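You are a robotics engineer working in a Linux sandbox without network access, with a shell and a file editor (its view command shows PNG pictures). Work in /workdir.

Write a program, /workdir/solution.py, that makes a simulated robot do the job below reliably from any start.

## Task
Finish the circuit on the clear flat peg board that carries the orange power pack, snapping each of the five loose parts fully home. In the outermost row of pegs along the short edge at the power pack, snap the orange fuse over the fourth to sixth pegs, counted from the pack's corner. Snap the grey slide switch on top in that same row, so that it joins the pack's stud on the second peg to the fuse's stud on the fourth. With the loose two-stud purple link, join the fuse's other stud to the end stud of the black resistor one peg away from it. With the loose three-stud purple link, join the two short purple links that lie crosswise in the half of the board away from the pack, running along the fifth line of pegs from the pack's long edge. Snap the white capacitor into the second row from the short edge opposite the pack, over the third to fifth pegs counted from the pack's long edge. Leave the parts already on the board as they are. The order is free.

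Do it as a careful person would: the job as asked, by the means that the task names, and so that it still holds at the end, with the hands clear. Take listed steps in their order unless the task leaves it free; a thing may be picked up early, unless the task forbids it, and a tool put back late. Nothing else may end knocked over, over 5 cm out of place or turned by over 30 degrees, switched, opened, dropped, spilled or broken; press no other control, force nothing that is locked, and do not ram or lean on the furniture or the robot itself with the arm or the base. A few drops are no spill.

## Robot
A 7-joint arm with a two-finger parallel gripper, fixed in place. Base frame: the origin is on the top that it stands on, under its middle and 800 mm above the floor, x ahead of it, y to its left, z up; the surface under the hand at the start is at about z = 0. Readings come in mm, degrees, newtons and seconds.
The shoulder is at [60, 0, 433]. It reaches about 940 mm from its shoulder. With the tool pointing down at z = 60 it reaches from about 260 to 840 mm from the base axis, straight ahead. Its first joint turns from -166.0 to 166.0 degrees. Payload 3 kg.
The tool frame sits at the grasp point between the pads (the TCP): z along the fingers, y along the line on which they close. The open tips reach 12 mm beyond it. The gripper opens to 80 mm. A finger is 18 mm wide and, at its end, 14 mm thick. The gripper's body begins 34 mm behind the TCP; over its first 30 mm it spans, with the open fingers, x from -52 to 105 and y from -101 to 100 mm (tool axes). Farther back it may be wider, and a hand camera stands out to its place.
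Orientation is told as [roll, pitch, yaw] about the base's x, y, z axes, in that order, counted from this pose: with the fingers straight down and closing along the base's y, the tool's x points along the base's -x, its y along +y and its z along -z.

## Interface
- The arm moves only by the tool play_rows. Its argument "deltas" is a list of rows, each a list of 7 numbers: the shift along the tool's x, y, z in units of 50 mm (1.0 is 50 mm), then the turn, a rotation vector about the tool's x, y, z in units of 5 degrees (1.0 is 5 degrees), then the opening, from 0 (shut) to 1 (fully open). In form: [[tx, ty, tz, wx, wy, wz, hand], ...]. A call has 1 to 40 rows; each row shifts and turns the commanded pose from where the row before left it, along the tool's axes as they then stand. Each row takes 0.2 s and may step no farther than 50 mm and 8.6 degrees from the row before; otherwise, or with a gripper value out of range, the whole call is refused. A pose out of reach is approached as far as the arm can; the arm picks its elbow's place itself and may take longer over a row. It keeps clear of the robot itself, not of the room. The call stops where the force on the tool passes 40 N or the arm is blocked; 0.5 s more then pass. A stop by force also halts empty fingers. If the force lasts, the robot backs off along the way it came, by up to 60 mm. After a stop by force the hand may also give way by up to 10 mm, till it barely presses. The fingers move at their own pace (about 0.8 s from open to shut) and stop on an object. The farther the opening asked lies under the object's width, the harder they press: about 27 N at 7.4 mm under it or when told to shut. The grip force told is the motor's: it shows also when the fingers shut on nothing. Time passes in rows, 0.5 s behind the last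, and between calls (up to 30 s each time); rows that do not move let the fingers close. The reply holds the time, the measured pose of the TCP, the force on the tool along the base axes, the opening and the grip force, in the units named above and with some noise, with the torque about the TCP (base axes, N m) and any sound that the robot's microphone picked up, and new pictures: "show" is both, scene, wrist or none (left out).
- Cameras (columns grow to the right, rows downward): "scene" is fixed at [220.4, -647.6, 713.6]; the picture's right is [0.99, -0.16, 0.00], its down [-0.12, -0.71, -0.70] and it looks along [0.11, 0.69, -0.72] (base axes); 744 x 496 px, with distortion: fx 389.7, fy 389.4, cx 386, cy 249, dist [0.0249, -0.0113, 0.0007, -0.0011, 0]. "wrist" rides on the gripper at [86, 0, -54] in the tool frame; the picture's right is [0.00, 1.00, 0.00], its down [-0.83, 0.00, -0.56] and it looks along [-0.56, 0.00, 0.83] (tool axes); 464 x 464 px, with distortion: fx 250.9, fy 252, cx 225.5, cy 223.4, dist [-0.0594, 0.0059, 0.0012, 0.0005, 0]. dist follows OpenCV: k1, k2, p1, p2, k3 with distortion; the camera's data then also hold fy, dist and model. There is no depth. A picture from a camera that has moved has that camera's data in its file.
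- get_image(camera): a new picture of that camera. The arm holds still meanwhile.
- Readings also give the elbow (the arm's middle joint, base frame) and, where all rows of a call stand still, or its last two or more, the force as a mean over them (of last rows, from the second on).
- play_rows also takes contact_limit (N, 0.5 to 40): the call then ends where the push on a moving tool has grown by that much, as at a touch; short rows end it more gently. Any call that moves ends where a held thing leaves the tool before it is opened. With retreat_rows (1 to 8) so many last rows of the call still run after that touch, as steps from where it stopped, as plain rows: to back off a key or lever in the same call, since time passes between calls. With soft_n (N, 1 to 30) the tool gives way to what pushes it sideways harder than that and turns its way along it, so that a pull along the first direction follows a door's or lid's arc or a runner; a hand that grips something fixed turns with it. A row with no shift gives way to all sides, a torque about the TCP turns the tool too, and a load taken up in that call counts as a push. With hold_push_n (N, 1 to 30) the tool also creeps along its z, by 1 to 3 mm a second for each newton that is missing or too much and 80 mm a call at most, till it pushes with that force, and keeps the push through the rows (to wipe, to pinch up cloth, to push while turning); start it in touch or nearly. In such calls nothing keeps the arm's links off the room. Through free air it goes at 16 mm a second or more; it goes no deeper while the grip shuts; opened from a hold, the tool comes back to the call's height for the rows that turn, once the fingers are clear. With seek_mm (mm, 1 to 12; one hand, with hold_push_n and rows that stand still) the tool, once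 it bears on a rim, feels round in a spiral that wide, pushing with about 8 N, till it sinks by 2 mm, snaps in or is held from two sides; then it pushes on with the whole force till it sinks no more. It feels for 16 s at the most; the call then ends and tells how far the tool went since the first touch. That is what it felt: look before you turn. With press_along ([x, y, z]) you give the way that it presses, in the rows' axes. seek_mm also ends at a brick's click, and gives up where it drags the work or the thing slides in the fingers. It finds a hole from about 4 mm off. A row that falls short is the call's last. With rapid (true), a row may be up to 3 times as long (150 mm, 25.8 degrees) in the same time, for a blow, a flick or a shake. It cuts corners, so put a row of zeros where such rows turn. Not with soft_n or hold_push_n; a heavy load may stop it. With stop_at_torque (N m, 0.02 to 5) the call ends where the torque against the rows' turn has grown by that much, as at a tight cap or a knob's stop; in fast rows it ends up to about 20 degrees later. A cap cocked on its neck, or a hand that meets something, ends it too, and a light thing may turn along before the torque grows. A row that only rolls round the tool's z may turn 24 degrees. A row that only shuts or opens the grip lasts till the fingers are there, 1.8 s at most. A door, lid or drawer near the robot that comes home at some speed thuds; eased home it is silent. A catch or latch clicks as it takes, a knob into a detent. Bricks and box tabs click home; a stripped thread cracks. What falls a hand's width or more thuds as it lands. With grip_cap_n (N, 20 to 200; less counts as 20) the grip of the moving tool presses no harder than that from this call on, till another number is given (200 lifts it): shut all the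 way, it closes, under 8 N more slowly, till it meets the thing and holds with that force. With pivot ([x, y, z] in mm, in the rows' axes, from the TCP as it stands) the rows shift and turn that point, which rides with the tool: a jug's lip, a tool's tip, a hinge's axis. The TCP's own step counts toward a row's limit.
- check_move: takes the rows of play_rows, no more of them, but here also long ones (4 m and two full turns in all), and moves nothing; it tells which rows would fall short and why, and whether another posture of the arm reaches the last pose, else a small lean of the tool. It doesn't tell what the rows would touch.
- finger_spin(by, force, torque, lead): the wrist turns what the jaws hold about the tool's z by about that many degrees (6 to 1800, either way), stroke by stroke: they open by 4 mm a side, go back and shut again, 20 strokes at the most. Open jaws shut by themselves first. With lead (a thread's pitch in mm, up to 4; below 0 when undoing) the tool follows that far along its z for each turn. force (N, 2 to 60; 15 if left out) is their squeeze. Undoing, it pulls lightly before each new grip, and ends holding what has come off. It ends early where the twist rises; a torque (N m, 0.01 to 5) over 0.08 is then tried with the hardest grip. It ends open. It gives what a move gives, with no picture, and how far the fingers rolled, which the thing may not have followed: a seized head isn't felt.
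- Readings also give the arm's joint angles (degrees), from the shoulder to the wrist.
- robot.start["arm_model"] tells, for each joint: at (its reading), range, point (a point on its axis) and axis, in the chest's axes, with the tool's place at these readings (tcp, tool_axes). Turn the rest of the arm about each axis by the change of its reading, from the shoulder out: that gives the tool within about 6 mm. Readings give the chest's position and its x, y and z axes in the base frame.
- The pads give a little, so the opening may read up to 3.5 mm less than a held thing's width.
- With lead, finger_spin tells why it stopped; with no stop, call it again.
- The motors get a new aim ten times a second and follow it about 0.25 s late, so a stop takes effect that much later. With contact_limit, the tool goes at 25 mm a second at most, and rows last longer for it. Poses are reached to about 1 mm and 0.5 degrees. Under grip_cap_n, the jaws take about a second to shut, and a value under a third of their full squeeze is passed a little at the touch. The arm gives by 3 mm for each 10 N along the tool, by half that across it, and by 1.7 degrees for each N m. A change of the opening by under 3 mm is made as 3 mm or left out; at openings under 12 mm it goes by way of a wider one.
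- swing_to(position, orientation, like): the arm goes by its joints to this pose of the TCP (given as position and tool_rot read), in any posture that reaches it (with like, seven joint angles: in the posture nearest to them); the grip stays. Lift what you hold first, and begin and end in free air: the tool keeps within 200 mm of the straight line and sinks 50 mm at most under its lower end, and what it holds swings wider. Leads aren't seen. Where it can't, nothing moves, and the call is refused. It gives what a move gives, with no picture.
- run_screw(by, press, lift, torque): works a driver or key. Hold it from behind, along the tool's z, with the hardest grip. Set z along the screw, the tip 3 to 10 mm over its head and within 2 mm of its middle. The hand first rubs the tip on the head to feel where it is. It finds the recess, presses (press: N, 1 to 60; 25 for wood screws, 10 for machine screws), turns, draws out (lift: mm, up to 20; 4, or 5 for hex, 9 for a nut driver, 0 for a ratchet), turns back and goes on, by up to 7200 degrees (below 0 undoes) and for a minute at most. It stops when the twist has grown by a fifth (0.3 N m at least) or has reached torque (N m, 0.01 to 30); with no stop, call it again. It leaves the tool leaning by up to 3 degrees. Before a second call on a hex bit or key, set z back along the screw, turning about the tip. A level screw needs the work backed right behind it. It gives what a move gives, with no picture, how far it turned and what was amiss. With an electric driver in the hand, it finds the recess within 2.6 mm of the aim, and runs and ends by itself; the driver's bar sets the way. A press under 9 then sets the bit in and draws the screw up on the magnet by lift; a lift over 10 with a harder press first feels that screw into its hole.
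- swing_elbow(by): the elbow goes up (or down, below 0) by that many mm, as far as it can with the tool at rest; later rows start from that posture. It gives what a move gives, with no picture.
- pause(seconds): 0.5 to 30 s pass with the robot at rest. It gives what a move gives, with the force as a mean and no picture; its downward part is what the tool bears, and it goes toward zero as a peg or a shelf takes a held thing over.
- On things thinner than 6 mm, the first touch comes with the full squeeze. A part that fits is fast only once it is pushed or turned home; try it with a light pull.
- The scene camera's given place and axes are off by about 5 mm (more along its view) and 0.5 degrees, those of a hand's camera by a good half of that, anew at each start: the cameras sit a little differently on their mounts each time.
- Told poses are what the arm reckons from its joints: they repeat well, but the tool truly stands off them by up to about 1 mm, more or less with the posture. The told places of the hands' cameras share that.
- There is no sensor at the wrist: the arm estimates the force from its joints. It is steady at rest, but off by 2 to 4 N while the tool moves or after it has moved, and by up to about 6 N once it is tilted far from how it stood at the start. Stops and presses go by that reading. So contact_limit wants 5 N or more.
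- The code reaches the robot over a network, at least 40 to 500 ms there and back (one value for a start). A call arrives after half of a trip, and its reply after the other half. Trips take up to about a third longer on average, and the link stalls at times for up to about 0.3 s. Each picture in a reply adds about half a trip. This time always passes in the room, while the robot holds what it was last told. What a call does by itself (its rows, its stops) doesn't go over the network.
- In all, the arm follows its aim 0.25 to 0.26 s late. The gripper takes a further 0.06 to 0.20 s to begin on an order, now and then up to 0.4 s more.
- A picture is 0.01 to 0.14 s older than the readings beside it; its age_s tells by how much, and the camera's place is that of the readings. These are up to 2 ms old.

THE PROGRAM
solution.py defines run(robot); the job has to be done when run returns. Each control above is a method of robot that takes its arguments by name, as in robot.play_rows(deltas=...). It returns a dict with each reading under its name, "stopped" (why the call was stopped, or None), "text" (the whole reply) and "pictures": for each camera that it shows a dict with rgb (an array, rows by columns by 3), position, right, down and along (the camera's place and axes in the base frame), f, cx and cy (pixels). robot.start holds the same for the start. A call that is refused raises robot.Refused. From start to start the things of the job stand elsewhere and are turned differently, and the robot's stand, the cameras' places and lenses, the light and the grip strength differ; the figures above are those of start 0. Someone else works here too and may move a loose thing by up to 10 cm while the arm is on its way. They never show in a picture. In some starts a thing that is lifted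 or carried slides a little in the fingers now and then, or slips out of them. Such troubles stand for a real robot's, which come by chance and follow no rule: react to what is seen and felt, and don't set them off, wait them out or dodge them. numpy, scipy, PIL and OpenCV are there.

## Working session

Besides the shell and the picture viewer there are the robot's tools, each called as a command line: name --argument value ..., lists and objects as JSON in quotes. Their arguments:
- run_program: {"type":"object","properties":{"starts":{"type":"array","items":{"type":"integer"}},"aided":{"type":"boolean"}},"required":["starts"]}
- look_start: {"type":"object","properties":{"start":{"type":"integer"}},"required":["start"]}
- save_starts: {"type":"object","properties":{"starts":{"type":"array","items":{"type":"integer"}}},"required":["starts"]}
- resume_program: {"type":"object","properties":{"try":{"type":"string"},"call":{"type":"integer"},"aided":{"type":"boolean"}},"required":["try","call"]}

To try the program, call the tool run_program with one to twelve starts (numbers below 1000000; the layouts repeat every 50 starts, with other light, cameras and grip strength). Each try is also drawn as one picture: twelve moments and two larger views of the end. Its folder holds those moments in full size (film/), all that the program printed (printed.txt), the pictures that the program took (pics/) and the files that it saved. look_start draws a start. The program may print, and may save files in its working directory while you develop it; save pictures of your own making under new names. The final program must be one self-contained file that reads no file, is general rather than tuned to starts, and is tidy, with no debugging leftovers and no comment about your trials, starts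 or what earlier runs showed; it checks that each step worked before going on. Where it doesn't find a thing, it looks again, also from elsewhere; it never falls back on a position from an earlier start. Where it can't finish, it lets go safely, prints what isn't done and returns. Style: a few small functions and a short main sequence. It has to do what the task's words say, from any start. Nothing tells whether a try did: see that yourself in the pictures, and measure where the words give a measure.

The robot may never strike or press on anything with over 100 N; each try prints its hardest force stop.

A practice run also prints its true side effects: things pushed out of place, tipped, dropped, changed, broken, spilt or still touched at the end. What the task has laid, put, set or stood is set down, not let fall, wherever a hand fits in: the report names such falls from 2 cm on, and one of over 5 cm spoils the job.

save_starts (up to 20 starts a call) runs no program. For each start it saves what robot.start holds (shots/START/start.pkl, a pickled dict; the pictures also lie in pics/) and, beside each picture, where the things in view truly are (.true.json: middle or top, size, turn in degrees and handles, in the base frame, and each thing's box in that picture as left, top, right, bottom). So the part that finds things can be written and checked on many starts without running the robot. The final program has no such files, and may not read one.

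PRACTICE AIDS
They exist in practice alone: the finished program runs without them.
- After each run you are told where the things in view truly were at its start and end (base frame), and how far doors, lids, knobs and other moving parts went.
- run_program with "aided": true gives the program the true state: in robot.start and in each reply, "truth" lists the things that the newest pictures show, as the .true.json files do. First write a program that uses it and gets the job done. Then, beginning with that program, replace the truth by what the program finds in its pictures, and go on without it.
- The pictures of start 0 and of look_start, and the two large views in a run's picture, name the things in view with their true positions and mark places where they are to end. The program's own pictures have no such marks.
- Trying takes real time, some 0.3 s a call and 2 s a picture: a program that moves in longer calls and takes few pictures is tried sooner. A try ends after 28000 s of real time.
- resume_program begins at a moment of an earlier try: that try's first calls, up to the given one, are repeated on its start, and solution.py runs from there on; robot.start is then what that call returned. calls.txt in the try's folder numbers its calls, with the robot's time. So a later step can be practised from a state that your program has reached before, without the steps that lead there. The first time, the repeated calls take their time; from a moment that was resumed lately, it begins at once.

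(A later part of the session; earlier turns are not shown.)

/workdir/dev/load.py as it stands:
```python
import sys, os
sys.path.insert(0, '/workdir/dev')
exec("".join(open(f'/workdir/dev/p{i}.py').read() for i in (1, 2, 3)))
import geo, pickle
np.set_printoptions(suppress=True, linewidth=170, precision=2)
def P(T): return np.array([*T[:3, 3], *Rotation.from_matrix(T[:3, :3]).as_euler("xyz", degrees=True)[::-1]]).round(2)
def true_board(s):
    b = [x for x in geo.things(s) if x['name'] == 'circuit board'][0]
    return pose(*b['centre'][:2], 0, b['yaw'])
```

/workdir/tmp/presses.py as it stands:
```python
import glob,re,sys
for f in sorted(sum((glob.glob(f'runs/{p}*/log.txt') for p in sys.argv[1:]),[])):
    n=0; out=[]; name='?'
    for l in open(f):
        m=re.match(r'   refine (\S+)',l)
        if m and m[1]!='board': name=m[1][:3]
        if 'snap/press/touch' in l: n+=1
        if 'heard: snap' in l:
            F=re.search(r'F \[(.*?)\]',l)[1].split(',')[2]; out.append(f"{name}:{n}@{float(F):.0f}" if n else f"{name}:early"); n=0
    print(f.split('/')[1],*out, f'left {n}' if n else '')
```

run_program --starts '[150,151,152,153,154,155,156,157,158,159]' --aided true

```text
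start 150: the program ran to its end; ended at 380 s after 269 calls; force stops 0; side effects: none; picture: runs/055_start150/film.png
truly, at the start (base frame, mm): circuit board middle [457.0, -135.0, 4.0], turned -166.0 degrees; lead middle [524.0, -7.0, 43.0]; jack plug middle [517.0, -41.0, 35.0], turned -166.0 degrees; power pack middle [501.0, -23.0, 16.0], turned -166.0 degrees; short link middle [481.0, -57.0, 10.0], turned -166.0 degrees; capacitor module middle [560.0, 170.0, 6.0], turned -90.0 degrees; short link middle [478.0, -101.0, 17.0], turned -166.0 degrees; lower medium link middle [474.0, -88.0, 10.0], turned -166.0 degrees; fuse module middle [480.0, 170.0, 5.0], turned -90.0 degrees; short link middle [410.0, -60.0, 17.0], turned -166.0 degrees; short link middle [803.0, -12.0, 110.0], turned -90.0 degrees; short link middle [803.0, -40.0, 110.0], turned -90.0 degrees; tapped resistor middle [413.0, -74.0, 10.0], turned -166.0 degrees; medium link middle [781.0, 72.0, 43.0], turned -90.0 degrees; red led module middle [815.0, -68.0, 150.0], turned -90.0 degrees; tapped resistor middle [487.0, -142.0, 10.0], turned -166.0 degrees
truly, at the end (base frame, mm): circuit board middle [457.0, -136.0, 4.0], turned -166.0 degrees; upper medium link middle [440.0, -183.0, 17.0], turned 14.0 degrees; short link middle [447.0, -153.0, 10.0], turned -166.0 degrees; short link middle [433.0, -214.0, 10.0], turned -166.0 degrees; tapped resistor middle [406.0, -163.0, 10.0], turned -166.0 degrees; short link middle [396.0, -122.0, 17.0], turned -166.0 degrees; tapped resistor middle [488.0, -143.0, 10.0], turned -166.0 degrees; capacitor module middle [480.0, -231.0, 10.0], turned -166.0 degrees; short link middle [478.0, -102.0, 17.0], turned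 -166.0 degrees; lower medium link middle [475.0, -88.0, 10.0], turned -166.0 degrees; tapped resistor middle [414.0, -74.0, 10.0], turned -166.0 degrees; resistor module middle [386.0, -81.0, 10.0], turned -166.0 degrees; short link middle [410.0, -61.0, 17.0], turned -166.0 degrees; short link middle [482.0, -58.0, 10.0], turned -166.0 degrees; jack plug middle [518.0, -42.0, 35.0], turned -166.0 degrees; short link middle [377.0, -40.0, 17.0], turned 13.0 degrees
truly, parts that move: main switch slides from 0 (shut) to 6 (open) mm: 0 at the start, 0 to 0 on the way, 0 at the end
Snapped home: the fuse.
Snapped home: the switch.
Snapped home: the capacitor.
Snapped home: the two-stud link.
Snapped home: the three-stud link.

start 151: the program ran to its end; ended at 566 s after 353 calls; force stops 0; side effects: none; picture: runs/055_start151/film.png
truly, at the start (base frame, mm): circuit board middle [458.0, 516.0, 4.0], turned 175.0 degrees; upper medium link middle [400.0, 270.0, 5.0], turned 0.0 degrees; short link middle [409.0, 450.0, 10.0], turned 175.0 degrees; short link middle [280.0, 270.0, 5.0], turned 0.0 degrees; tapped resistor middle [485.0, 499.0, 10.0], turned 175.0 degrees; short link middle [443.0, 503.0, 10.0], turned 175.0 degrees; tapped resistor middle [401.0, 507.0, 10.0], turned 175.0 degrees; short link middle [489.0, 541.0, 17.0], turned 175.0 degrees; lower medium link middle [490.0, 555.0, 10.0], turned 175.0 degrees; short link middle [405.0, 549.0, 17.0], turned 175.0 degrees; jack plug middle [546.0, 585.0, 35.0], turned 175.0 degrees; short link middle [507.0, 582.0, 10.0], turned 175.0 degrees; tapped resistor middle [437.0, 588.0, 10.0], turned 175.0 degrees; lead middle [563.0, 615.0, 43.0]; power pack middle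 [537.0, 607.0, 16.0], turned 175.0 degrees; short link middle [438.0, 602.0, 17.0], turned 175.0 degrees
truly, at the end (base frame, mm): circuit board middle [461.0, 520.0, 4.0], turned 172.0 degrees; jack plug middle [551.0, 586.0, 35.0], turned 172.0 degrees; short link middle [492.0, 544.0, 17.0], turned 172.0 degrees; tapped resistor middle [486.0, 503.0, 10.0], turned 172.0 degrees; lead middle [569.0, 616.0, 43.0]; upper medium link middle [427.0, 482.0, 17.0], turned -8.0 degrees; lower medium link middle [494.0, 558.0, 10.0], turned 172.0 degrees; short link middle [445.0, 508.0, 10.0], turned 172.0 degrees; capacitor module middle [448.0, 423.0, 10.0], turned 172.0 degrees; short link middle [511.0, 584.0, 10.0], turned 172.0 degrees; power pack middle [542.0, 609.0, 16.0], turned 172.0 degrees; short link middle [410.0, 456.0, 10.0], turned 172.0 degrees; short link middle [409.0, 555.0, 17.0], turned 172.0 degrees; tapped resistor middle [403.0, 514.0, 10.0], turned 172.0 degrees; main switch middle [508.0, 641.0, 25.0], slid to 0.0 (shut 0.0, open 6.0); short link middle [444.0, 607.0, 17.0], turned 172.0 degrees
truly, parts that move: main switch slides from 0 (shut) to 6 (open) mm: 0 at the start, 0 to 0 on the way, 0 at the end
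# 36 Setback: stopped in row 18: the held thing left the tool; the commanded pose is now the measured one
# 166 Setback: stopped in row 6: the held thing left the tool; the commanded pose is now the measured one
Snapped home: the fuse.
Snapped home: the switch.
Snapped home: the capacitor.
Snapped home: the two-stud link.
Snapped home: the three-stud link.

start 152: the program ran to its end; ended at 444 s after 287 calls; force stops 1, the hardest at 40 N; side effects: none; picture: runs/055_start152/film.png
truly, at the start (base frame, mm): circuit board middle [608.0, -16.0, 4.0], turned -109.0 degrees; main switch middle [400.0, 273.0, 12.0], slid to 0.0 (shut 0.0, open 6.0); short link middle [270.0, 170.0, 5.0], turned -90.0 degrees; slide switch module middle [400.0, 270.0, 5.0], turned -90.0 degrees; fuse module middle [480.0, 270.0, 5.0], turned -90.0 degrees; upper medium link middle [270.0, 50.0, 5.0], turned -90.0 degrees
truly, at the end (base frame, mm): circuit board middle [609.0, -18.0, 4.0], turned -109.0 degrees; red led module middle [815.0, 32.0, 150.0], turned -90.0 degrees; short link middle [803.0, 60.0, 110.0], turned -90.0 degrees; short link middle [803.0, 88.0, 110.0], turned -90.0 degrees; upper medium link middle [639.0, -58.0, 17.0], turned 71.0 degrees; capacitor module middle [701.0, -49.0, 10.0], turned -108.0 degrees; short link middle [661.0, -80.0, 10.0], turned -109.0 degrees; short link middle [617.0, -35.0, 10.0], turned -109.0 degrees; tapped resistor middle [631.0, 4.0, 10.0], turned -109.0 degrees; short link middle [591.0, 18.0, 17.0], turned -109.0 degrees; tapped resistor middle [604.0, -75.0, 10.0], turned -109.0 degrees; short link middle [564.0, -62.0, 17.0], turned -109.0 degrees; lower medium link middle [578.0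, 22.0, 10.0], turned -109.0 degrees; jack plug middle [561.0, 83.0, 35.0], turned -109.0 degrees; short link middle [520.0, -17.0, 17.0], turned -109.0 degrees; tapped resistor middle [533.0, -22.0, 10.0], turned -109.0 degrees
truly, parts that move: main switch slides from 0 (shut) to 6 (open) mm: 0 at the start, 0 to 0 on the way, 0 at the end
Snapped home: the fuse.
Snapped home: the switch.
Snapped home: the capacitor.
Snapped home: the two-stud link.
Snapped home: the three-stud link.

start 153: the program ran to its end; ended at 1755 s after 802 calls; force stops 0; side effects: capacitor tipped; picture: runs/055_start153/film.png
truly, at the start (base frame, mm): circuit board middle [759.0, 273.0, 4.0], turned -128.0 degrees; upper medium link middle [615.0, 120.0, 5.0], turned -45.0 degrees; short link middle [530.0, 205.0, 5.0], turned -45.0 degrees; short link middle [703.0, 246.0, 17.0], turned -128.0 degrees; tapped resistor middle [736.0, 220.0, 10.0], turned -128.0 degrees; resistor module middle [670.0, 272.0, 10.0], turned -128.0 degrees; short link middle [676.0, 302.0, 17.0], turned -128.0 degrees; tapped resistor middle [687.0, 294.0, 10.0], turned -128.0 degrees; short link middle [762.0, 254.0, 10.0], turned -128.0 degrees; short link middle [754.0, 313.0, 17.0], turned -128.0 degrees; slide switch module middle [551.0, 368.0, 5.0], turned -45.0 degrees; tapped resistor middle [787.0, 287.0, 10.0], turned -128.0 degrees; lower medium link middle [743.0, 321.0, 10.0], turned -128.0 degrees; short link middle [729.0, 349.0, 10.0], turned -128.0 degrees; six-stud link middle [248.0, -187.0, 10.0], turned -45.0 degrees; fan middle [278.0, -257.0, 51.0], turned to -0.0 degrees (shut 0.0, open 360.0)
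truly, at the end (base frame, mm): circuit board middle [759.0, 275.0, 4.0], turned -130.0 degrees; short link middle [701.0, 249.0, 17.0], turned -130.0 degrees; tapped resistor middle [734.0, 223.0, 10.0], turned -130.0 degrees; upper medium link middle [773.0, 226.0, 17.0], turned 50.0 degrees; short link middle [761.0, 255.0, 10.0], turned -130.0 degrees; resistor module middle [669.0, 276.0, 10.0], turned -130.0 degrees; short link middle [786.0, 198.0, 10.0], turned -130.0 degrees; short link middle [676.0, 307.0, 17.0], turned -130.0 degrees; tapped resistor middle [687.0, 298.0, 10.0], turned -130.0 degrees; short link middle [637.0, 303.0, 17.0], turned 50.0 degrees; short link middle [755.0, 314.0, 17.0], turned -130.0 degrees; tapped resistor middle [787.0, 287.0, 10.0], turned -130.0 degrees; lower medium link middle [744.0, 323.0, 10.0], turned -130.0 degrees; fuse module middle [644.0, 333.0, 10.0], turned -130.0 degrees; jack plug middle [751.0, 386.0, 35.0], turned -130.0 degrees; short link middle [732.0, 352.0, 10.0], turned -130.0 degrees
truly, parts that move: fan turns from 0 (shut) to 360 (open) degrees: -0 at the start, -0 to -0 on the way, -0 at the end; main switch slides from 0 (shut) to 6 (open) mm: 0 at the start, 0 to 0 on the way, 0 at the end
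# 150 Setback: the capacitor isn't in the fingers
# 242 Setback: the capacitor isn't in sight
# 339 Setback: the capacitor isn't in sight
# 420 Setback: the capacitor isn't in sight
# 503 Setback: the capacitor isn't in sight
# 584 Setback: the capacitor isn't in sight
# 667 Setback: the capacitor isn't in sight
# 748 Setback: the capacitor isn't in sight
Snapped home: the fuse.
Snapped home: the switch.
Not done: the capacitor isn't snapped home.
Snapped home: the two-stud link.
Snapped home: the three-stud link.

start 154: the program ran to its end; ended at 396 s after 252 calls; force stops 0; side effects: none; picture: runs/055_start154/film.png
truly, at the start (base frame, mm): circuit board middle [544.0, 656.0, 4.0], turned -171.0 degrees; upper medium link middle [350.0, 320.0, 5.0], turned 0.0 degrees; short link middle [230.0, 320.0, 5.0], turned 0.0 degrees; slide switch module middle [130.0, 450.0, 5.0], turned 0.0 degrees; short link middle [513.0, 580.0, 10.0], turned -171.0 degrees; fuse module middle [130.0, 530.0, 5.0], turned 0.0 degrees; tapped resistor middle [491.0, 634.0, 10.0], turned -171.0 degrees; capacitor module middle [130.0, 610.0, 6.0], turned 0.0 degrees; short link middle [532.0, 640.0, 10.0], turned -171.0 degrees; short link middle [484.0, 675.0, 17.0], turned -171.0 degrees; tapped resistor middle [574.0, 646.0, 10.0], turned -171.0 degrees; resistor module middle [478.0, 717.0, 10.0], turned -171.0 degrees; short link middle [567.0, 688.0, 17.0], turned -171.0 degrees; tapped resistor middle [506.0, 721.0, 10.0], turned -171.0 degrees; short link middle [504.0, 735.0, 17.0], turned -171.0 degrees; lower medium link middle [565.0, 702.0, 10.0], turned -171.0 degrees
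truly, at the end (base frame, mm): circuit board middle [547.0, 653.0, 4.0], turned -168.0 degrees; short link middle [487.0, 669.0, 17.0], turned -168.0 degrees; tapped resistor middle [495.0, 628.0, 10.0], turned -168.0 degrees; upper medium link middle [528.0, 606.0, 17.0], turned 11.0 degrees; red led module middle [368.0, 865.0, 150.0], turned 0.0 degrees; resistor module middle [478.0, 710.0, 10.0], turned -168.0 degrees; short link middle [520.0, 576.0, 10.0], turned -168.0 degrees; short link middle [536.0, 636.0, 10.0], turned -168.0 degrees; short link middle [502.0, 729.0, 17.0], turned -168.0 degrees; short link middle [469.0, 751.0, 17.0], turned 12.0 degrees; tapped resistor middle [505.0, 716.0, 10.0], turned -168.0 degrees; short link middle [340.0, 853.0, 110.0], turned 0.0 degrees; short link middle [569.0, 686.0, 17.0], turned -168.0 degrees; tapped resistor middle [577.0, 645.0, 10.0], turned -168.0 degrees; lower medium link middle [566.0, 700.0, 10.0], turned -168.0 degrees; capacitor module middle [567.0, 557.0, 10.0], turned -168.0 degrees
truly, parts that move: main switch slides from 0 (shut) to 6 (open) mm: 0 at the start, 0 to 0 on the way, 0 at the end
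Snapped home: the fuse.
Snapped home: the switch.
Snapped home: the capacitor.
Snapped home: the two-stud link.
Snapped home: the three-stud link.

start 155: the program ran to its end; ended at 490 s after 312 calls; force stops 0; side effects: none; picture: runs/055_start155/film.png
truly, at the start (base frame, mm): circuit board middle [537.0, 601.0, 4.0], turned 113.0 degrees; main switch middle [127.0, 550.0, 12.0], slid to 0.0 (shut 0.0, open 6.0); slide switch module middle [130.0, 550.0, 5.0], turned 0.0 degrees; short link middle [230.0, 420.0, 5.0], turned 0.0 degrees; fuse module middle [130.0, 630.0, 5.0], turned 0.0 degrees; capacitor module middle [130.0, 710.0, 6.0], turned 0.0 degrees; upper medium link middle [350.0, 420.0, 5.0], turned 0.0 degrees; short link middle [456.0, 612.0, 10.0], turned 113.0 degrees; tapped resistor middle [502.0, 647.0, 10.0], turned 113.0 degrees; short link middle [519.0, 608.0, 10.0], turned 113.0 degrees; tapped resistor middle [535.0, 570.0, 10.0], turned 113.0 degrees
truly, at the end (base frame, mm): circuit board middle [535.0, 605.0, 4.0], turned 115.0 degrees; upper medium link middle [485.0, 613.0, 17.0], turned -65.0 degrees; capacitor module middle [446.0, 564.0, 10.0], turned -65.0 degrees; short link middle [516.0, 612.0, 10.0], turned 115.0 degrees; short link middle [453.0, 613.0, 10.0], turned 115.0 degrees; tapped resistor middle [534.0, 574.0, 10.0], turned 115.0 degrees; short link middle [572.0, 592.0, 17.0], turned 115.0 degrees; tapped resistor middle [498.0, 650.0, 10.0], turned 115.0 degrees; short link middle [536.0, 668.0, 17.0], turned 115.0 degrees; lower medium link middle [584.0, 598.0, 10.0], turned 115.0 degrees; jack plug middle [638.0, 565.0, 35.0], turned 115.0 degrees; short link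 middle [599.0, 666.0, 17.0], turned 115.0 degrees; tapped resistor middle [586.0, 660.0, 10.0], turned 115.0 degrees; short link middle [616.0, 597.0, 10.0], turned 115.0 degrees; resistor module middle [574.0, 685.0, 10.0], turned 115.0 degrees; lead middle [674.0, 565.0, 43.0]
truly, parts that move: main switch slides from 0 (shut) to 6 (open) mm: 0 at the start, 0 to 0 on the way, 0 at the end
Snapped home: the fuse.
Snapped home: the switch.
Snapped home: the capacitor.
Snapped home: the two-stud link.
Snapped home: the three-stud link.

start 156: the program ran to its end; ended at 505 s after 347 calls; force stops 0; side effects: none; picture: runs/055_start156/film.png
truly, at the start (base frame, mm): circuit board middle [585.0, 567.0, 4.0], turned 174.0 degrees; main switch middle [177.0, 600.0, 12.0], slid to 0.0 (shut 0.0, open 6.0); slide switch module middle [180.0, 600.0, 5.0], turned 0.0 degrees; short link middle [280.0, 470.0, 5.0], turned 0.0 degrees; fuse module middle [180.0, 680.0, 5.0], turned 0.0 degrees; capacitor module middle [180.0, 760.0, 6.0], turned 0.0 degrees; upper medium link middle [400.0, 470.0, 5.0], turned 0.0 degrees
truly, at the end (base frame, mm): circuit board middle [591.0, 570.0, 4.0], turned 173.0 degrees; upper medium link middle [558.0, 531.0, 17.0], turned -8.0 degrees; capacitor module middle [579.0, 472.0, 10.0], turned 172.0 degrees; short link middle [541.0, 505.0, 10.0], turned 173.0 degrees; tapped resistor middle [617.0, 552.0, 10.0], turned 173.0 degrees; short link middle [575.0, 557.0, 10.0], turned 173.0 degrees; short link middle [622.0, 594.0, 17.0], turned 173.0 degrees; tapped resistor middle [534.0, 563.0, 10.0], turned 173.0 degrees; short link middle [539.0, 604.0, 17.0], turned 173.0 degrees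; jack plug middle [680.0, 636.0, 35.0], turned 173.0 degrees; lower medium link middle [624.0, 608.0, 10.0], turned 173.0 degrees; short link middle [641.0, 634.0, 10.0], turned 173.0 degrees; tapped resistor middle [571.0, 643.0, 10.0], turned 173.0 degrees; lead middle [699.0, 666.0, 43.0]; short link middle [573.0, 656.0, 17.0], turned 173.0 degrees; resistor module middle [544.0, 646.0, 10.0], turned 173.0 degrees
truly, parts that move: main switch slides from 0 (shut) to 6 (open) mm: 0 at the start, 0 to 0 on the way, 0 at the end
Snapped home: the fuse.
Snapped home: the switch.
Snapped home: the capacitor.
Snapped home: the two-stud link.
Snapped home: the three-stud link.

start 157: the program ran to its end; ended at 822 s after 405 calls; force stops 1, the hardest at 40 N; side effects: none; picture: runs/055_start157/film.png
truly, at the start (base frame, mm): circuit board middle [352.0, -77.0, 4.0], turned 65.0 degrees; short link middle [440.0, -88.0, 17.0], turned 65.0 degrees; short link middle [401.0, -38.0, 17.0], turned 65.0 degrees; resistor module middle [439.0, -56.0, 10.0], turned 65.0 degrees; tapped resistor middle [427.0, -82.0, 10.0], turned 65.0 degrees; tapped resistor middle [363.0, -20.0, 10.0], turned 65.0 degrees; short link middle [365.0, -114.0, 17.0], turned 65.0 degrees; short link middle [345.0, -58.0, 10.0], turned 65.0 degrees; lower medium link middle [378.0, -120.0, 10.0], turned 65.0 degrees; jack plug middle [387.0, -183.0, 35.0], turned 65.0 degrees; short link middle [397.0, -145.0, 10.0], turned 65.0 degrees; lead middle [410.0, -210.0, 43.0]; tapped resistor middle [327.0, -96.0, 10.0], turned 65.0 degrees; power pack middle [411.0, -182.0, 16.0], turned 65.0 degrees; short link middle [307.0, -9.0, 10.0], turned 65.0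 degrees; red led module middle [815.0, 82.0, 150.0], turned -90.0 degrees
truly, at the end (base frame, mm): circuit board middle [360.0, -80.0, 4.0], turned 63.0 degrees; jack plug middle [393.0, -186.0, 35.0], turned 63.0 degrees; lead middle [415.0, -214.0, 43.0]; short link middle [373.0, -118.0, 17.0], turned 63.0 degrees; power pack middle [417.0, -186.0, 16.0], turned 63.0 degrees; main switch middle [459.0, -164.0, 25.0], slid to -0.0 (shut 0.0, open 6.0); short link middle [404.0, -149.0, 10.0], turned 63.0 degrees; lower medium link middle [385.0, -124.0, 10.0], turned 63.0 degrees; slide switch module middle [460.0, -161.0, 17.0], turned 64.0 degrees; tapped resistor middle [335.0, -99.0, 10.0], turned 63.0 degrees; short link middle [448.0, -92.0, 17.0], turned 63.0 degrees; tapped resistor middle [435.0, -86.0, 10.0], turned 63.0 degrees; short link middle [354.0, -61.0, 10.0], turned 63.0 degrees; short link middle [410.0, -42.0, 17.0], turned 63.0 degrees; upper medium link middle [335.0, -36.0, 17.0], turned -117.0 degrees; fuse module middle [485.0, -111.0, 10.0], turned 61.0 degrees
truly, parts that move: main switch slides from 0 (shut) to 6 (open) mm: 0 at the start, 0 to 0 on the way, -0 at the end
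# 189 Setback: the board didn't slide far enough
# 234 Setback: the capacitor isn't where it was expected
# 283 Setback: the capacitor isn't where it was expected
Snapped home: the fuse.
Snapped home: the switch.
Snapped home: the capacitor.
Snapped home: the two-stud link.
Snapped home: the three-stud link.

start 158: the program ran to its end; ended at 389 s after 254 calls; force stops 0; side effects: none; picture: runs/055_start158/film.png
truly, at the start (base frame, mm): circuit board middle [592.0, 557.0, 4.0], turned -171.0 degrees; short link middle [280.0, 370.0, 5.0], turned 0.0 degrees; upper medium link middle [400.0, 370.0, 5.0], turned 0.0 degrees; main switch middle [177.0, 500.0, 12.0], slid to 0.0 (shut 0.0, open 6.0); slide switch module middle [180.0, 500.0, 5.0], turned 0.0 degrees; fuse module middle [180.0, 580.0, 5.0], turned 0.0 degrees; short link middle [561.0, 481.0, 10.0], turned -171.0 degrees; tapped resistor middle [539.0, 535.0, 10.0], turned -171.0 degrees; short link middle [532.0, 576.0, 17.0], turned -171.0 degrees; capacitor module middle [180.0, 660.0, 6.0], turned 0.0 degrees; short link middle [580.0, 541.0, 10.0], turned -171.0 degrees; resistor module middle [526.0, 618.0, 10.0], turned -171.0 degrees; tapped resistor middle [554.0, 622.0, 10.0], turned -171.0 degrees; short link middle [551.0, 636.0, 17.0], turned -171.0 degrees; tapped resistor middle [622.0, 547.0, 10.0], turned -171.0 degrees
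truly, at the end (base frame, mm): circuit board middle [590.0, 556.0, 4.0], turned -171.0 degrees; upper medium link middle [569.0, 510.0, 17.0], turned 9.0 degrees; short link middle [559.0, 480.0, 10.0], turned -171.0 degrees; capacitor module middle [605.0, 459.0, 10.0], turned -171.0 degrees; short link middle [578.0, 540.0, 10.0], turned -171.0 degrees; tapped resistor middle [620.0, 546.0, 10.0], turned -171.0 degrees; tapped resistor middle [537.0, 533.0, 10.0], turned -171.0 degrees; short link middle [613.0, 587.0, 17.0], turned -171.0 degrees; short link middle [530.0, 575.0, 17.0], turned -171.0 degrees; lower medium link middle [611.0, 601.0, 10.0], turned -171.0 degrees; jack plug middle [658.0, 644.0, 35.0], turned -171.0 degrees; short link middle [549.0, 634.0, 17.0], turned -171.0 degrees; tapped resistor middle [552.0, 620.0, 10.0], turned -171.0 degrees; short link middle [621.0, 631.0, 10.0], turned -171.0 degrees; resistor module middle [524.0, 616.0, 10.0], turned -171.0 degrees; lead middle [667.0, 678.0, 43.0]
truly, parts that move: main switch slides from 0 (shut) to 6 (open) mm: 0 at the start, 0 to 0 on the way, 0 at the end
Snapped home: the fuse.
Snapped home: the switch.
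Snapped home: the capacitor.
Snapped home: the two-stud link.
Snapped home: the three-stud link.

start 159: the program ran to its end; ended at 1407 s after 1064 calls; force stops 0; side effects: none; picture: runs/055_start159/film.png
truly, at the start (base frame, mm): circuit board middle [474.0, -287.0, 4.0], turned -51.0 degrees; capacitor module middle [560.0, 170.0, 6.0], turned -90.0 degrees; fuse module middle [480.0, 170.0, 5.0], turned -90.0 degrees; short link middle [803.0, -12.0, 110.0], turned -90.0 degrees; short link middle [803.0, -40.0, 110.0], turned -90.0 degrees; slide switch module middle [400.0, 170.0, 5.0], turned -90.0 degrees; medium link middle [781.0, 72.0, 43.0], turned -90.0 degrees; red led module middle [815.0, -68.0, 150.0], turned -90.0 degrees; short link middle [270.0, 70.0, 5.0], turned -90.0 degrees; upper medium link middle [270.0, -50.0, 5.0], turned -90.0 degrees; tapped resistor middle [467.0, -257.0, 10.0], turned -51.0 degrees; short link middle [555.0, -276.0, 10.0], turned -51.0 degrees; short link middle [494.0, -289.0, 10.0], turned -51.0 degrees; short link middle [435.0, -283.0, 17.0], turned -51.0 degrees
truly, at the end (base frame, mm): circuit board middle [500.0, -283.0, 4.0], turned -51.0 degrees; upper medium link middle [550.0, -278.0, 17.0], turned -51.0 degrees; short link middle [519.0, -285.0, 10.0], turned -51.0 degrees; short link middle [580.0, -271.0, 10.0], turned -51.0 degrees; tapped resistor middle [546.0, -317.0, 10.0], turned -51.0 degrees; short link middle [514.0, -344.0, 17.0], turned -51.0 degrees; tapped resistor middle [493.0, -252.0, 10.0], turned -51.0 degrees; capacitor module middle [575.0, -221.0, 10.0], turned -50.0 degrees; short link middle [460.0, -279.0, 17.0], turned -51.0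 degrees; lower medium link middle [449.0, -288.0, 10.0], turned -51.0 degrees; tapped resistor middle [463.0, -349.0, 10.0], turned -51.0 degrees; resistor module middle [481.0, -371.0, 10.0], turned -51.0 degrees; short link middle [453.0, -358.0, 17.0], turned -51.0 degrees; short link middle [419.0, -295.0, 10.0], turned -51.0 degrees; jack plug middle [389.0, -270.0, 35.0], turned -51.0 degrees; short link middle [449.0, -398.0, 17.0], turned 130.0 degrees
truly, parts that move: main switch slides from 0 (shut) to 6 (open) mm: 0 at the start, 0 to 0 on the way, 0 at the end
# 377 Setback: the three-stud link didn't snap home
# 472 Setback: the three-stud link didn't snap home
# 566 Setback: the three-stud link didn't snap home
# 665 Setback: the three-stud link didn't snap home
# 762 Setback: the three-stud link didn't snap home
# 860 Setback: the three-stud link didn't snap home
# 962 Setback: the three-stud link didn't snap home
# 1060 Setback: the three-stud link didn't snap home
Snapped home: the fuse.
Snapped home: the switch.
Snapped home: the capacitor.
Snapped home: the two-stud link.
Not done: the three-stud link isn't snapped home.
Not done: a part that was home was heard to come loose.
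```

```bash
cd /workdir; for r in $(ls runs | grep ^055); do echo == $r; python3 dev/L.py $r; done; python3 tmp/presses.py 055
```

```text
== 055_start150
 ON BOARD capacitor [559.6 169.4 -0.4 89.8 -0.2] rel [-171. -272. -0. -104.] 
 ON BOARD two-stud link [399.2 90.8 0.1 -0.4 0.1] rel [ 3. -234. 0. 166.] 
== 055_start151
#36 place/carry/travel/move t74.6 [363.6 483.8 43.3] [0.3 0.4 58.4] F [-0.2 -0.2 -1.4] w 0.0 22.6 stopped in row 18: the held thing left the tool
!! SETBACK stopped in row 18: the held thing left the tool
 ON BOARD capacitor [345.9 494.5 0.9 69. -0.7] rel [ 109. 32. 1. -105.] 
 ON BOARD capacitor [296.1 493.9 -0.1 69.2 0.3] rel [ 158. 38. -0. -105.] 
#166 place/carry/travel/move t317.2 [207.2 518.2 43.0] [0.1 -0.2 140.7] F [-0.8 -1.1 -1.6] w 0.0 22.8 stopped in row 6: the held thing left the tool
!! SETBACK stopped in row 6: the held thing left the tool
 ON BOARD fuse [212.9 498.2 0.3 150.1 -0.5] rel [227. 12. 0. -22.] 
#251 snap/press t435.6 [486.3 601.5 48.0] [0.1 -0.1 -7.9] F [-0.1 -1.4 -1.5] w 13.4 0.1 heard: pop
== 055_start152
 ON BOARD two-stud link [270.2 168.9 0.2 0.2 -0.6] rel [ -64. -381. 0. 110.] 
#168 move_aside/pick/pick/touch t258.5 [270.1 50.1 15.7] [0.1 32.0 -0.2] F [-0.3 0.3 1.6] w 21.0 0.0 stopped in row 8: the force on the tool passed its limit at 40 N (the
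 ON BOARD capacitor [559.7 268.5 -0.2 89.9 0.2] rel [-272. -117. -0. -160.] 
== 055_start153
!! SETBACK the capacitor isnt in the fingers
 DROP-TRUTH capac [665.0 487.0 11.0] t90
 ON BOARD capacitor None
!! SETBACK the capacitor isnt in sight
 ON BOARD capacitor None
!! SETBACK the capacitor isnt in sight
 ON BOARD capacitor None
!! SETBACK the capacitor isnt in sight
 ON BOARD capacitor None
!! SETBACK the capacitor isnt in sight
 ON BOARD capacitor None
!! SETBACK the capacitor isnt in sight
 ON BOARD capacitor None
!! SETBACK the capacitor isnt in sight
 ON BOARD capacitor None
!! SETBACK the capacitor isnt in sight
== 055_start154
== 055_start155
#233 snap/press t368.2 [549.1 519.2 45.9] [0.1 0.2 115.7] F [0.6 -0.2 -0.3] w 13.3 0.0 heard: pop
#246 snap/press t386.9 [548.9 519.7 46.1] [0.1 0.2 115.7] F [1.6 1.4 -2.1] w 13.3 0.1 heard: pop
== 055_start156
 ON BOARD capacitor [ 74.2 710.5 -0.4 21.3 0.6] rel [ 523. -88. -0. -153.] 
== 055_start157
#115 snap/press t210.6 [453.9 -154.9 46.3] [0.3 -0.2 -115.5] F [1.7 0.2 -1.3] w 13.3 0.1 heard: pop
 ON BOARD two-stud link [269.9 220. -0.4 -0.1 -0.3] rel [235. 201. -0. -65.] 
#185 bring_in_reach/slide_board/drag t332.4 [339.8 -137.2 17.4] [0.2 3.6 -24.8] F [0.2 0.7 1.3] w 0.2 0.9 stopped in row 6: the force on the tool passed its limit at 40 N
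!! SETBACK the board didnt slide far enough
 ON BOARD capacitor [560. 320. 0.2 90. -0.2] rel [407. 78. 0. 24.] 
!! SETBACK the capacitor isnt where it was expected
 ON BOARD capacitor [375.1 -45. 6.5 65.6 -0.5] rel [-3. 98. 7. -0.] 
 ON BOARD capacitor [444.7 114.9 0.2 65.8 -0.3] rel [173. 101. 0. -0.] 
!! SETBACK the capacitor isnt where it was expected
 ON BOARD capacitor [ 647.7 -133. -0. 65.8 -0.2] rel [ 28. -185. -0. -0.] 
== 055_start158
== 055_start159
 ON BOARD capacitor [559.6 169.7 -0.2 89.8 -0.4] rel [-300. 358. -0. 140.] 
 ON BOARD two-stud link [398.8 100.4 -0.9 -0.6 0.1] rel [-347. 190. -1. 50.] 
#241 snap/press t351.5 [422.7 -401.4 47.2] [0.0 0.0 -140.3] F [1.2 0.5 -0.2] w 0.0 31.3 heard: pop
#303 snap/press t434.7 [524.6 -282.0 35.1] [0.0 -0.1 39.4] F [0.4 0.6 6.4] w 0.0 31.4 heard: pop pop pop
!! SETBACK the three-stud link didnt snap home
 ON BOARD three-stud link [ 526.7 -281.8 11.7 38.7 0.4] rel [28. 42. 12. 89.] 
!! SETBACK the three-stud link didnt snap home
 ON BOARD three-stud link [ 528.4 -281.1 11.5 38.8 0.3] rel [28. 42. 12. 89.] 
!! SETBACK the three-stud link didnt snap home
 ON BOARD three-stud link [ 531.3 -281. 11.4 38.7 0.2] rel [28. 42. 11. 89.] 
!! SETBACK the three-stud link didnt snap home
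 ON BOARD three-stud link [ 534.6 -280.3 11.3 38.7 0.2] rel [28. 42. 11. 89.] 
!! SETBACK the three-stud link didnt snap home
 ON BOARD three-stud link [ 536.9 -279.5 11.3 38.7 0.5] rel [28. 42. 11. 89.] 
!! SETBACK the three-stud link didnt snap home
 ON BOARD three-stud link [ 540.6 -279.2 11.2 38.7 0.3] rel [28. 42. 11. 89.] 
!! SETBACK the three-stud link didnt snap home
 ON BOARD three-stud link [ 545.8 -278. 11.4 38.6 0.3] rel [28. 42. 11. 89.] 
!! SETBACK the three-stud link didnt snap home
055_start150 fus:1@6 swi:1@17 cap:1@16 two:1@16 thr:1@16 
055_start151 cap:1@13 thr:1@12 fus:1@15 swi:1@15 swi:3@14 two:1@14 
055_start152 fus:1@18 swi:1@22 two:1@16 thr:1@14 cap:1@17 
055_start153 fus:1@16 swi:1@14 two:1@14 thr:1@12 
055_start154 fus:1@17 swi:1@15 cap:1@16 two:1@16 thr:1@15 
055_start155 cap:1@17 thr:1@18 fus:1@20 swi:3@18 swi:1@17 swi:1@16 two:1@14 
055_start156 cap:1@19 thr:1@15 fus:1@16 swi:4@21 two:1@16 
055_start157 fus:1@14 swi:2@18 swi:1@16 two:1@12 cap:1@10 thr:1@12 
055_start158 cap:1@15 thr:1@13 fus:1@14 swi:1@16 two:1@16 
055_start159 fus:1@19 swi:2@15 cap:1@16 two:1@19 two:1@14 thr:1@14 left 39
```

```bash
cd /workdir; python3 dev/L.py 055_start159 228 243; echo ...; python3 dev/L.py 055_start159 285 325; grep -E "heard" runs/055_start159/log.txt | sed -E 's/^(#[0-9]+).*(heard.*)/\1 \2/' | tr '\n' ';'
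```

```text
#228 place/release/move t336.6 [419.8 -404.7 52.0] [-0.1 0.6 -140.8] F [0.0 -1.4 0.9] w 17.0 0.0 
 refine board [ 473.89 -287.4 0. -50.47 0. 0. ] [12/16] 
 refine two-stud link [ 422.51 -402.61 13.07 39.21 0.1 0. ] [3/3] 
#230 snap/open t338.9 [419.8 -404.6 51.8] [-0.2 0.6 -140.8] F [0.1 -1.2 0.6] w 0.0 31.0 
#231 snap/move t339.8 [423.1 -401.2 51.7] [0.3 0.1 -140.3] F [-0.9 -0.8 -0.7] w 0.0 31.1 
#232 snap/move t340.8 [423.5 -402.5 38.4] [-0.1 -0.3 -140.8] F [0.9 -2.3 -1.3] w 0.0 31.1 
#233 snap/move t341.7 [422.8 -401.8 39.6] [-0.1 0.3 -140.2] F [1.6 -1.3 -1.1] w 0.0 30.9 
#234 snap/press/touch t344.3 [423.7 -402.1 33.0] [-0.1 0.3 -140.3] F [2.1 0.2 0.7] w 0.0 30.8 TOUCH10 
#235 snap/press t345.4 [423.9 -401.9 32.9] [0.2 -0.3 -140.2] F [2.2 1.0 3.9] w 0.0 31.0 
#236 snap/press t346.3 [424.0 -401.9 32.8] [0.2 -0.3 -140.3] F [0.2 -0.1 6.4] w 0.0 31.2 
#237 snap/press t347.3 [424.0 -401.7 32.8] [0.2 -0.3 -140.3] F [0.0 0.6 9.1] w 0.0 30.9 
#238 snap/press t348.2 [424.0 -401.6 32.7] [0.4 -0.4 -140.3] F [-0.2 0.1 13.2] w 0.0 30.9 
#239 snap/press t349.2 [424.1 -401.5 32.6] [0.5 -0.5 -140.3] F [-0.3 -2.6 14.6] w 0.0 30.8 
#240 snap/press t350.1 [424.1 -401.1 31.5] [0.4 -0.3 -140.4] F [-2.3 -1.8 19.1] w 0.0 31.3 heard: snap
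#241 snap/press t351.5 [422.7 -401.4 47.2] [0.0 0.0 -140.3] F [1.2 0.5 -0.2] w 0.0 31.3 heard: pop
#242 snap/open t353.2 [423.1 -401.7 47.1] [0.0 0.0 -140.3] F [1.2 0.3 0.5] w 21.1 0.1 
 refine board [ 474.27 -286.73 0. -50.4 0. 0. ] [11/12] 
 refine two-stud link [ 424.09 -400.88 12.89 38.69 -0.37 0. ] [3/3] 
...
#285 fetch/pick/pick/open t412.7 [399.0 -89.6 13.4] [0.2 -0.3 0.0] F [0.7 -0.6 0.7] w 11.9 39.8 
#286 fetch/pick/pick/move t413.6 [399.2 -89.4 44.0] [0.2 -0.3 0.0] F [0.6 0.0 0.0] w 11.9 40.0 
#287 place/carry/travel/move t416.1 [525.3 -281.4 43.3] [0.1 0.3 39.8] F [-0.2 0.5 0.8] w 11.9 40.2 
 refine board [ 473.77 -286.83 0. -50.4 0. 0. ] [19/19] 
 refine three-stud link [ 525.66 -281.44 29.82 39.57 0.79 0.1 ] [5/5] 
#289 place/move t417.6 [523.9 -281.6 32.5] [0.1 -0.5 39.8] F [-0.3 0.1 -0.6] w 11.9 39.6 
 refine board [ 473.64 -286.96 0. -50.4 0. 0. ] [16/16] 
 refine three-stud link [ 523.98 -281.67 18.91 39.56 0.16 0.1 ] [5/5] 
#291 place/move t419.1 [523.8 -281.8 29.0] [0.1 -0.5 39.8] F [-0.8 0.0 -0.5] w 11.9 40.1 
#292 place/move t420.1 [523.8 -281.9 29.9] [0.1 -1.0 39.8] F [-0.8 -0.7 -0.8] w 11.9 40.3 
#293 place/touch t422.3 [524.3 -282.0 26.7] [-0.4 -0.5 39.8] F [0.1 0.4 -0.3] w 11.9 40.6 TOUCH7 
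#294 place/release/open t424.2 [523.6 -281.0 26.9] [-0.4 -0.5 39.8] F [0.8 0.6 -0.7] w 17.0 0.0 
#295 place/release/move t425.2 [523.1 -281.4 51.7] [-0.4 -0.5 39.9] F [0.5 -1.2 0.3] w 17.0 0.0 
 refine board [ 473.95 -286.81 0. -50.39 0. 0. ] [19/20] 
 refine three-stud link [ 524.29 -281.31 13.04 38.68 -0.06 0. ] [5/5] 
#297 snap/open t427.7 [523.1 -281.4 51.5] [-0.4 -0.5 39.8] F [0.6 -1.2 0.4] w 0.0 31.4 
#298 snap/move t428.7 [524.4 -282.6 51.6] [0.1 0.0 39.8] F [1.4 -1.9 -0.2] w 0.0 30.6 
#299 snap/move t429.6 [524.1 -280.8 39.4] [0.1 0.0 39.8] F [2.0 -0.2 0.1] w 0.0 31.3 
#300 snap/move t430.6 [524.5 -281.4 39.2] [0.1 0.0 39.3] F [1.1 -0.6 0.7] w 0.0 31.3 
#301 snap/press/touch t432.8 [525.0 -281.9 35.5] [0.1 0.0 39.3] F [-0.3 -0.8 1.5] w 0.0 31.8 TOUCH8 
#302 snap/press t433.7 [524.5 -281.8 35.3] [0.1 0.0 39.4] F [1.0 -0.2 4.4] w 0.0 31.5 
#303 snap/press t434.7 [524.6 -282.0 35.1] [0.0 -0.1 39.4] F [0.4 0.6 6.4] w 0.0 31.4 heard: pop pop pop
#304 snap/press t435.7 [524.5 -282.1 35.0] [-0.1 -0.1 39.4] F [0.6 0.3 8.4] w 0.0 31.0 
#305 snap/press t436.7 [525.1 -282.4 34.8] [-0.2 -0.2 39.4] F [-0.2 0.3 12.4] w 0.0 31.0 
#306 snap/press t437.6 [524.8 -281.8 33.9] [-0.3 -0.2 39.4] F [-1.1 -0.1 13.8] w 0.0 30.8 heard: snap
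#307 snap/press t438.6 [524.8 -281.9 33.9] [-0.2 -0.2 39.5] F [-2.3 2.7 18.8] w 0.0 31.0 
#308 snap/press t439.6 [524.8 -281.9 33.8] [-0.3 -0.3 39.5] F [-1.3 1.5 20.1] w 0.0 31.2 
#309 snap/press t440.5 [524.8 -281.9 33.8] [-0.4 -0.3 39.5] F [-1.5 4.0 24.9] w 0.0 31.0 
#310 snap/press t441.5 [524.7 -282.0 33.8] [-0.5 -0.4 39.5] F [-0.7 2.9 26.6] w 0.0 31.2 
#311 snap/press t442.4 [524.7 -282.0 33.7] [-0.7 -0.5 39.5] F [1.1 3.3 29.9] w 0.0 31.4 
#312 snap/press t444.0 [523.9 -281.9 49.4] [0.0 -0.1 39.4] F [0.0 -0.4 -0.6] w 0.0 30.6 
#313 snap/open t445.9 [524.0 -282.0 49.9] [-0.1 -0.1 39.4] F [-0.1 0.0 -1.1] w 21.1 0.0 
 refine board [ 473.98 -286.98 0. -50.41 0. 0. ] [19/20] 
 refine three-stud link [ 523.58 -282.47 12.84 38.81 0.53 0. ] [5/5] 
#315 snap/open t448.4 [524.0 -282.0 49.9] [-0.1 -0.1 39.4] F [-0.2 -0.1 -1.0] w 0.0 30.9 
#316 snap/move t449.4 [524.0 -281.6 51.1] [-0.1 -0.1 39.9] F [-0.2 -0.6 -1.1] w 0.0 31.7 
#317 snap/move t450.4 [524.4 -282.1 38.9] [0.1 0.0 39.5] F [-0.1 -0.5 -0.3] w 0.0 31.2 
#318 snap/press/touch t452.6 [524.4 -281.9 34.4] [0.1 0.0 39.5] F [-0.6 -0.6 1.5] w 0.0 31.2 TOUCH8 
#319 snap/press t453.5 [524.4 -282.0 34.2] [0.1 0.0 39.5] F [-1.9 0.4 5.5] w 0.0 30.9 
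#320 snap/press t454.5 [524.5 -282.0 34.1] [0.0 0.0 39.5] F [-2.7 0.8 8.2] w 0.0 31.2 
#321 snap/press t455.4 [524.6 -282.0 34.0] [-0.1 0.0 39.5] F [-3.4 -1.4 10.3] w 0.0 31.0 
#322 snap/press t456.4 [524.6 -281.9 33.9] [-0.2 0.0 39.4] F [-3.5 -2.0 14.3] w 0.0 31.1 
#323 snap/press t457.3 [524.6 -281.9 33.9] [-0.2 0.0 39.4] F [-4.6 -1.3 16.9] w 0.0 31.2 
#324 snap/press t458.3 [524.5 -281.7 34.1] [-0.3 0.0 39.4] F [-4.6 -2.0 20.8] w 0.0 30.7 
#325 snap/press t459.2 [524.6 -281.7 34.1] [-0.3 0.0 39.4] F [-7.1 -2.4 23.8] w 0.0 30.6 
#74 heard: snap;#129 heard: snap;#177 heard: snap;#240 heard: snap;#241 heard: pop;#251 heard: snap;#303 heard: pop, pop, pop;#306 heard: snap;
```

```bash
cd /workdir; python3 tmp/sw.py swi 055 | cut -c1-150; python3 dev/L.py 055_start153 138 152
```

```text
start150 placed z  27.4 rel [ 0.18 -0.26  0.82]
    miss [-0.2 -0.   1.1 -0.3] 32.8/0 32.6/6 32.5/9 32.5/11 32.3/16 31.6/17!
start151 placed z  27.5 rel [ 0.03  0.25 -0.31]
    miss [-0.   0.3  1.   0.3] 32.9/-1 32.8/3 32.6/9 32.4/14 31.7/15!
    miss [1.2 0.  0.9 0.2] 31.5/0 31.4/6 31.4/11 31.1/17 31.4/21 31.2/26
    miss [ 1.8  0.3  0.8 -0.2] 31.6/0 31.5/5 31.4/11 31.4/15 31.4/20 31.3/26 31.3/27
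    miss [ 1.7  0.3  0.8 -0.5] 31.5/-0 31.4/5 31.4/10 31.4/14!
start152 placed z  27.7 rel [ 0.08  0.1  -0.34]
    miss [-0.3  0.   1.1 -0.1] 33.6/3 33.5/10 33.3/17 32.2/22!
start153 placed z  27.7 rel [-0.65  0.5  -0.49]
    miss [-0.3  0.2  1.1 -0.3] 32.3/0 32.2/5 32.2/11 31.2/14!
start154 placed z  27.6 rel [ 0.16 -0.14 -0.08]
    miss [-0.1  0.1  1.1 -0.2] 32.7/2 32.6/6 32.4/11 31.6/15!
start155 placed z  27.5 rel [ 0.34 -0.05  0.37]
    miss [-0.  -0.6  1.1  1.1] 33.3/0 33.2/5 32.9/10 32.8/14 31.5/15 31.4/20 31.4/25 31.4/28
    miss [-1.9 -0.2  0.9  0.7] 31.5/3 31.4/8 31.4/14 31.3/18 31.2/23 31.5/28
    miss [-2.1  0.3  0.8  1. ] 31.5/2 31.4/7 31.4/12 31.2/18!
    miss [-2.4  0.2  0.8  0.8] 31.5/1 31.4/7 31.3/11 32.0/17!
    miss [-2.2  0.   0.8  1. ] 31.4/1 31.3/5 31.3/11 31.3/16!
start156 placed z  27.0 rel [-0.99 -0.07 -0.05]
    miss [-0.1 -0.3  1.1 -0.1] 32.7/3 32.6/8 32.4/12 30.9/16 30.9/19 30.8/23 30.8/28
    miss [ 1.3  0.   0.9 -0.3] 31.2/5 31.1/10 31.1/16 31.1/20 31.0/25 30.8/30
    miss [ 1.5  0.4  0.8 -0.5] 31.2/2 31.1/8 30.9/13 31.0/18 30.9/23 30.8/29 30.8/31
    miss [ 1.3  0.2  0.9 -0.6] 30.8/6 30.8/9 31.1/12 31.0/14 31.0/16 31.0/21!
start157 placed z  27.8 rel [0.18 0.47 0.04]
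    miss [-0.4 -0.3  1.  -0.1] 32.9/1 32.7/9 32.5/17 31.3/20 31.3/26 31.2/31
    miss [1.6 0.5 0.8 0.9] 31.5/0 31.5/3 31.4/8 31.4/12 31.4/18!
    miss [1.4 0.8 0.8 0.6] 31.4/-0 31.4/2 31.5/8 31.5/10 31.6/16!
start158 placed z  27.4 rel [ 0.66 -0.04  0.2 ]
    miss [0.  0.3 1.1 0.3] 33.1/1 32.9/7 32.8/12 32.6/17 31.7/16!
start159 placed z  26.6 rel [ 0.07  0.46 -0.14]
    miss [ 0.  -0.2  1.  -0.2] 33.0/2 32.8/9 32.2/16 30.9/20 30.9/28 30.9/32
    miss [1.3 0.3 0.8 0.5] 31.1/0 31.1/3 31.0/7 31.0/10 31.0/15!
 seen capacitor [(1.41 [664.0 480.0 0.0 134.0])]
#141 pick/approach/travel/move t234.4 [647.4 488.7 95.0] [0.0 23.7 153.9] F [0.0 1.2 0.3] w 45.4 0.1 
#142 pick/approach/travel/move t235.8 [646.8 488.6 56.8] [0.0 24.5 153.9] F [-0.2 0.4 -1.1] w 45.4 0.0 
 refine capacitor [664.07 480.47 0.13 134.89 0. 0. ] [3/4] 
#144 move_aside/pick/pick/move t237.8 [659.2 481.7 26.9] [-0.2 23.8 154.8] F [-0.9 1.8 0.4] w 45.4 0.1 
#145 move_aside/pick/pick/move t239.2 [659.9 483.3 26.9] [0.2 24.0 155.0] F [0.6 1.4 -0.2] w 45.4 0.1 
 refine capacitor [664.27 480.66 0.23 134.98 0. 0. ] [4/4] 
#147 move_aside/pick/pick/move t240.9 [661.2 481.7 21.5] [0.2 24.0 155.0] F [-1.0 1.6 -2.0] w 45.4 0.1 
#148 move_aside/pick/pick/touch t243.2 [664.1 481.2 15.6] [-0.3 23.8 154.8] F [0.5 1.4 -2.4] w 45.4 0.1 
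#149 move_aside/pick/pick/open t245.4 [665.0 483.8 21.9] [-0.5 23.9 154.9] F [-0.8 0.5 7.9] w 13.8 40.7 
#150 move_aside/pick/pick/open t248.7 [665.3 483.8 23.3] [-0.4 23.8 154.9] F [-0.3 1.0 0.6] w 45.9 0.1 
!! SETBACK the capacitor isnt in the fingers
```

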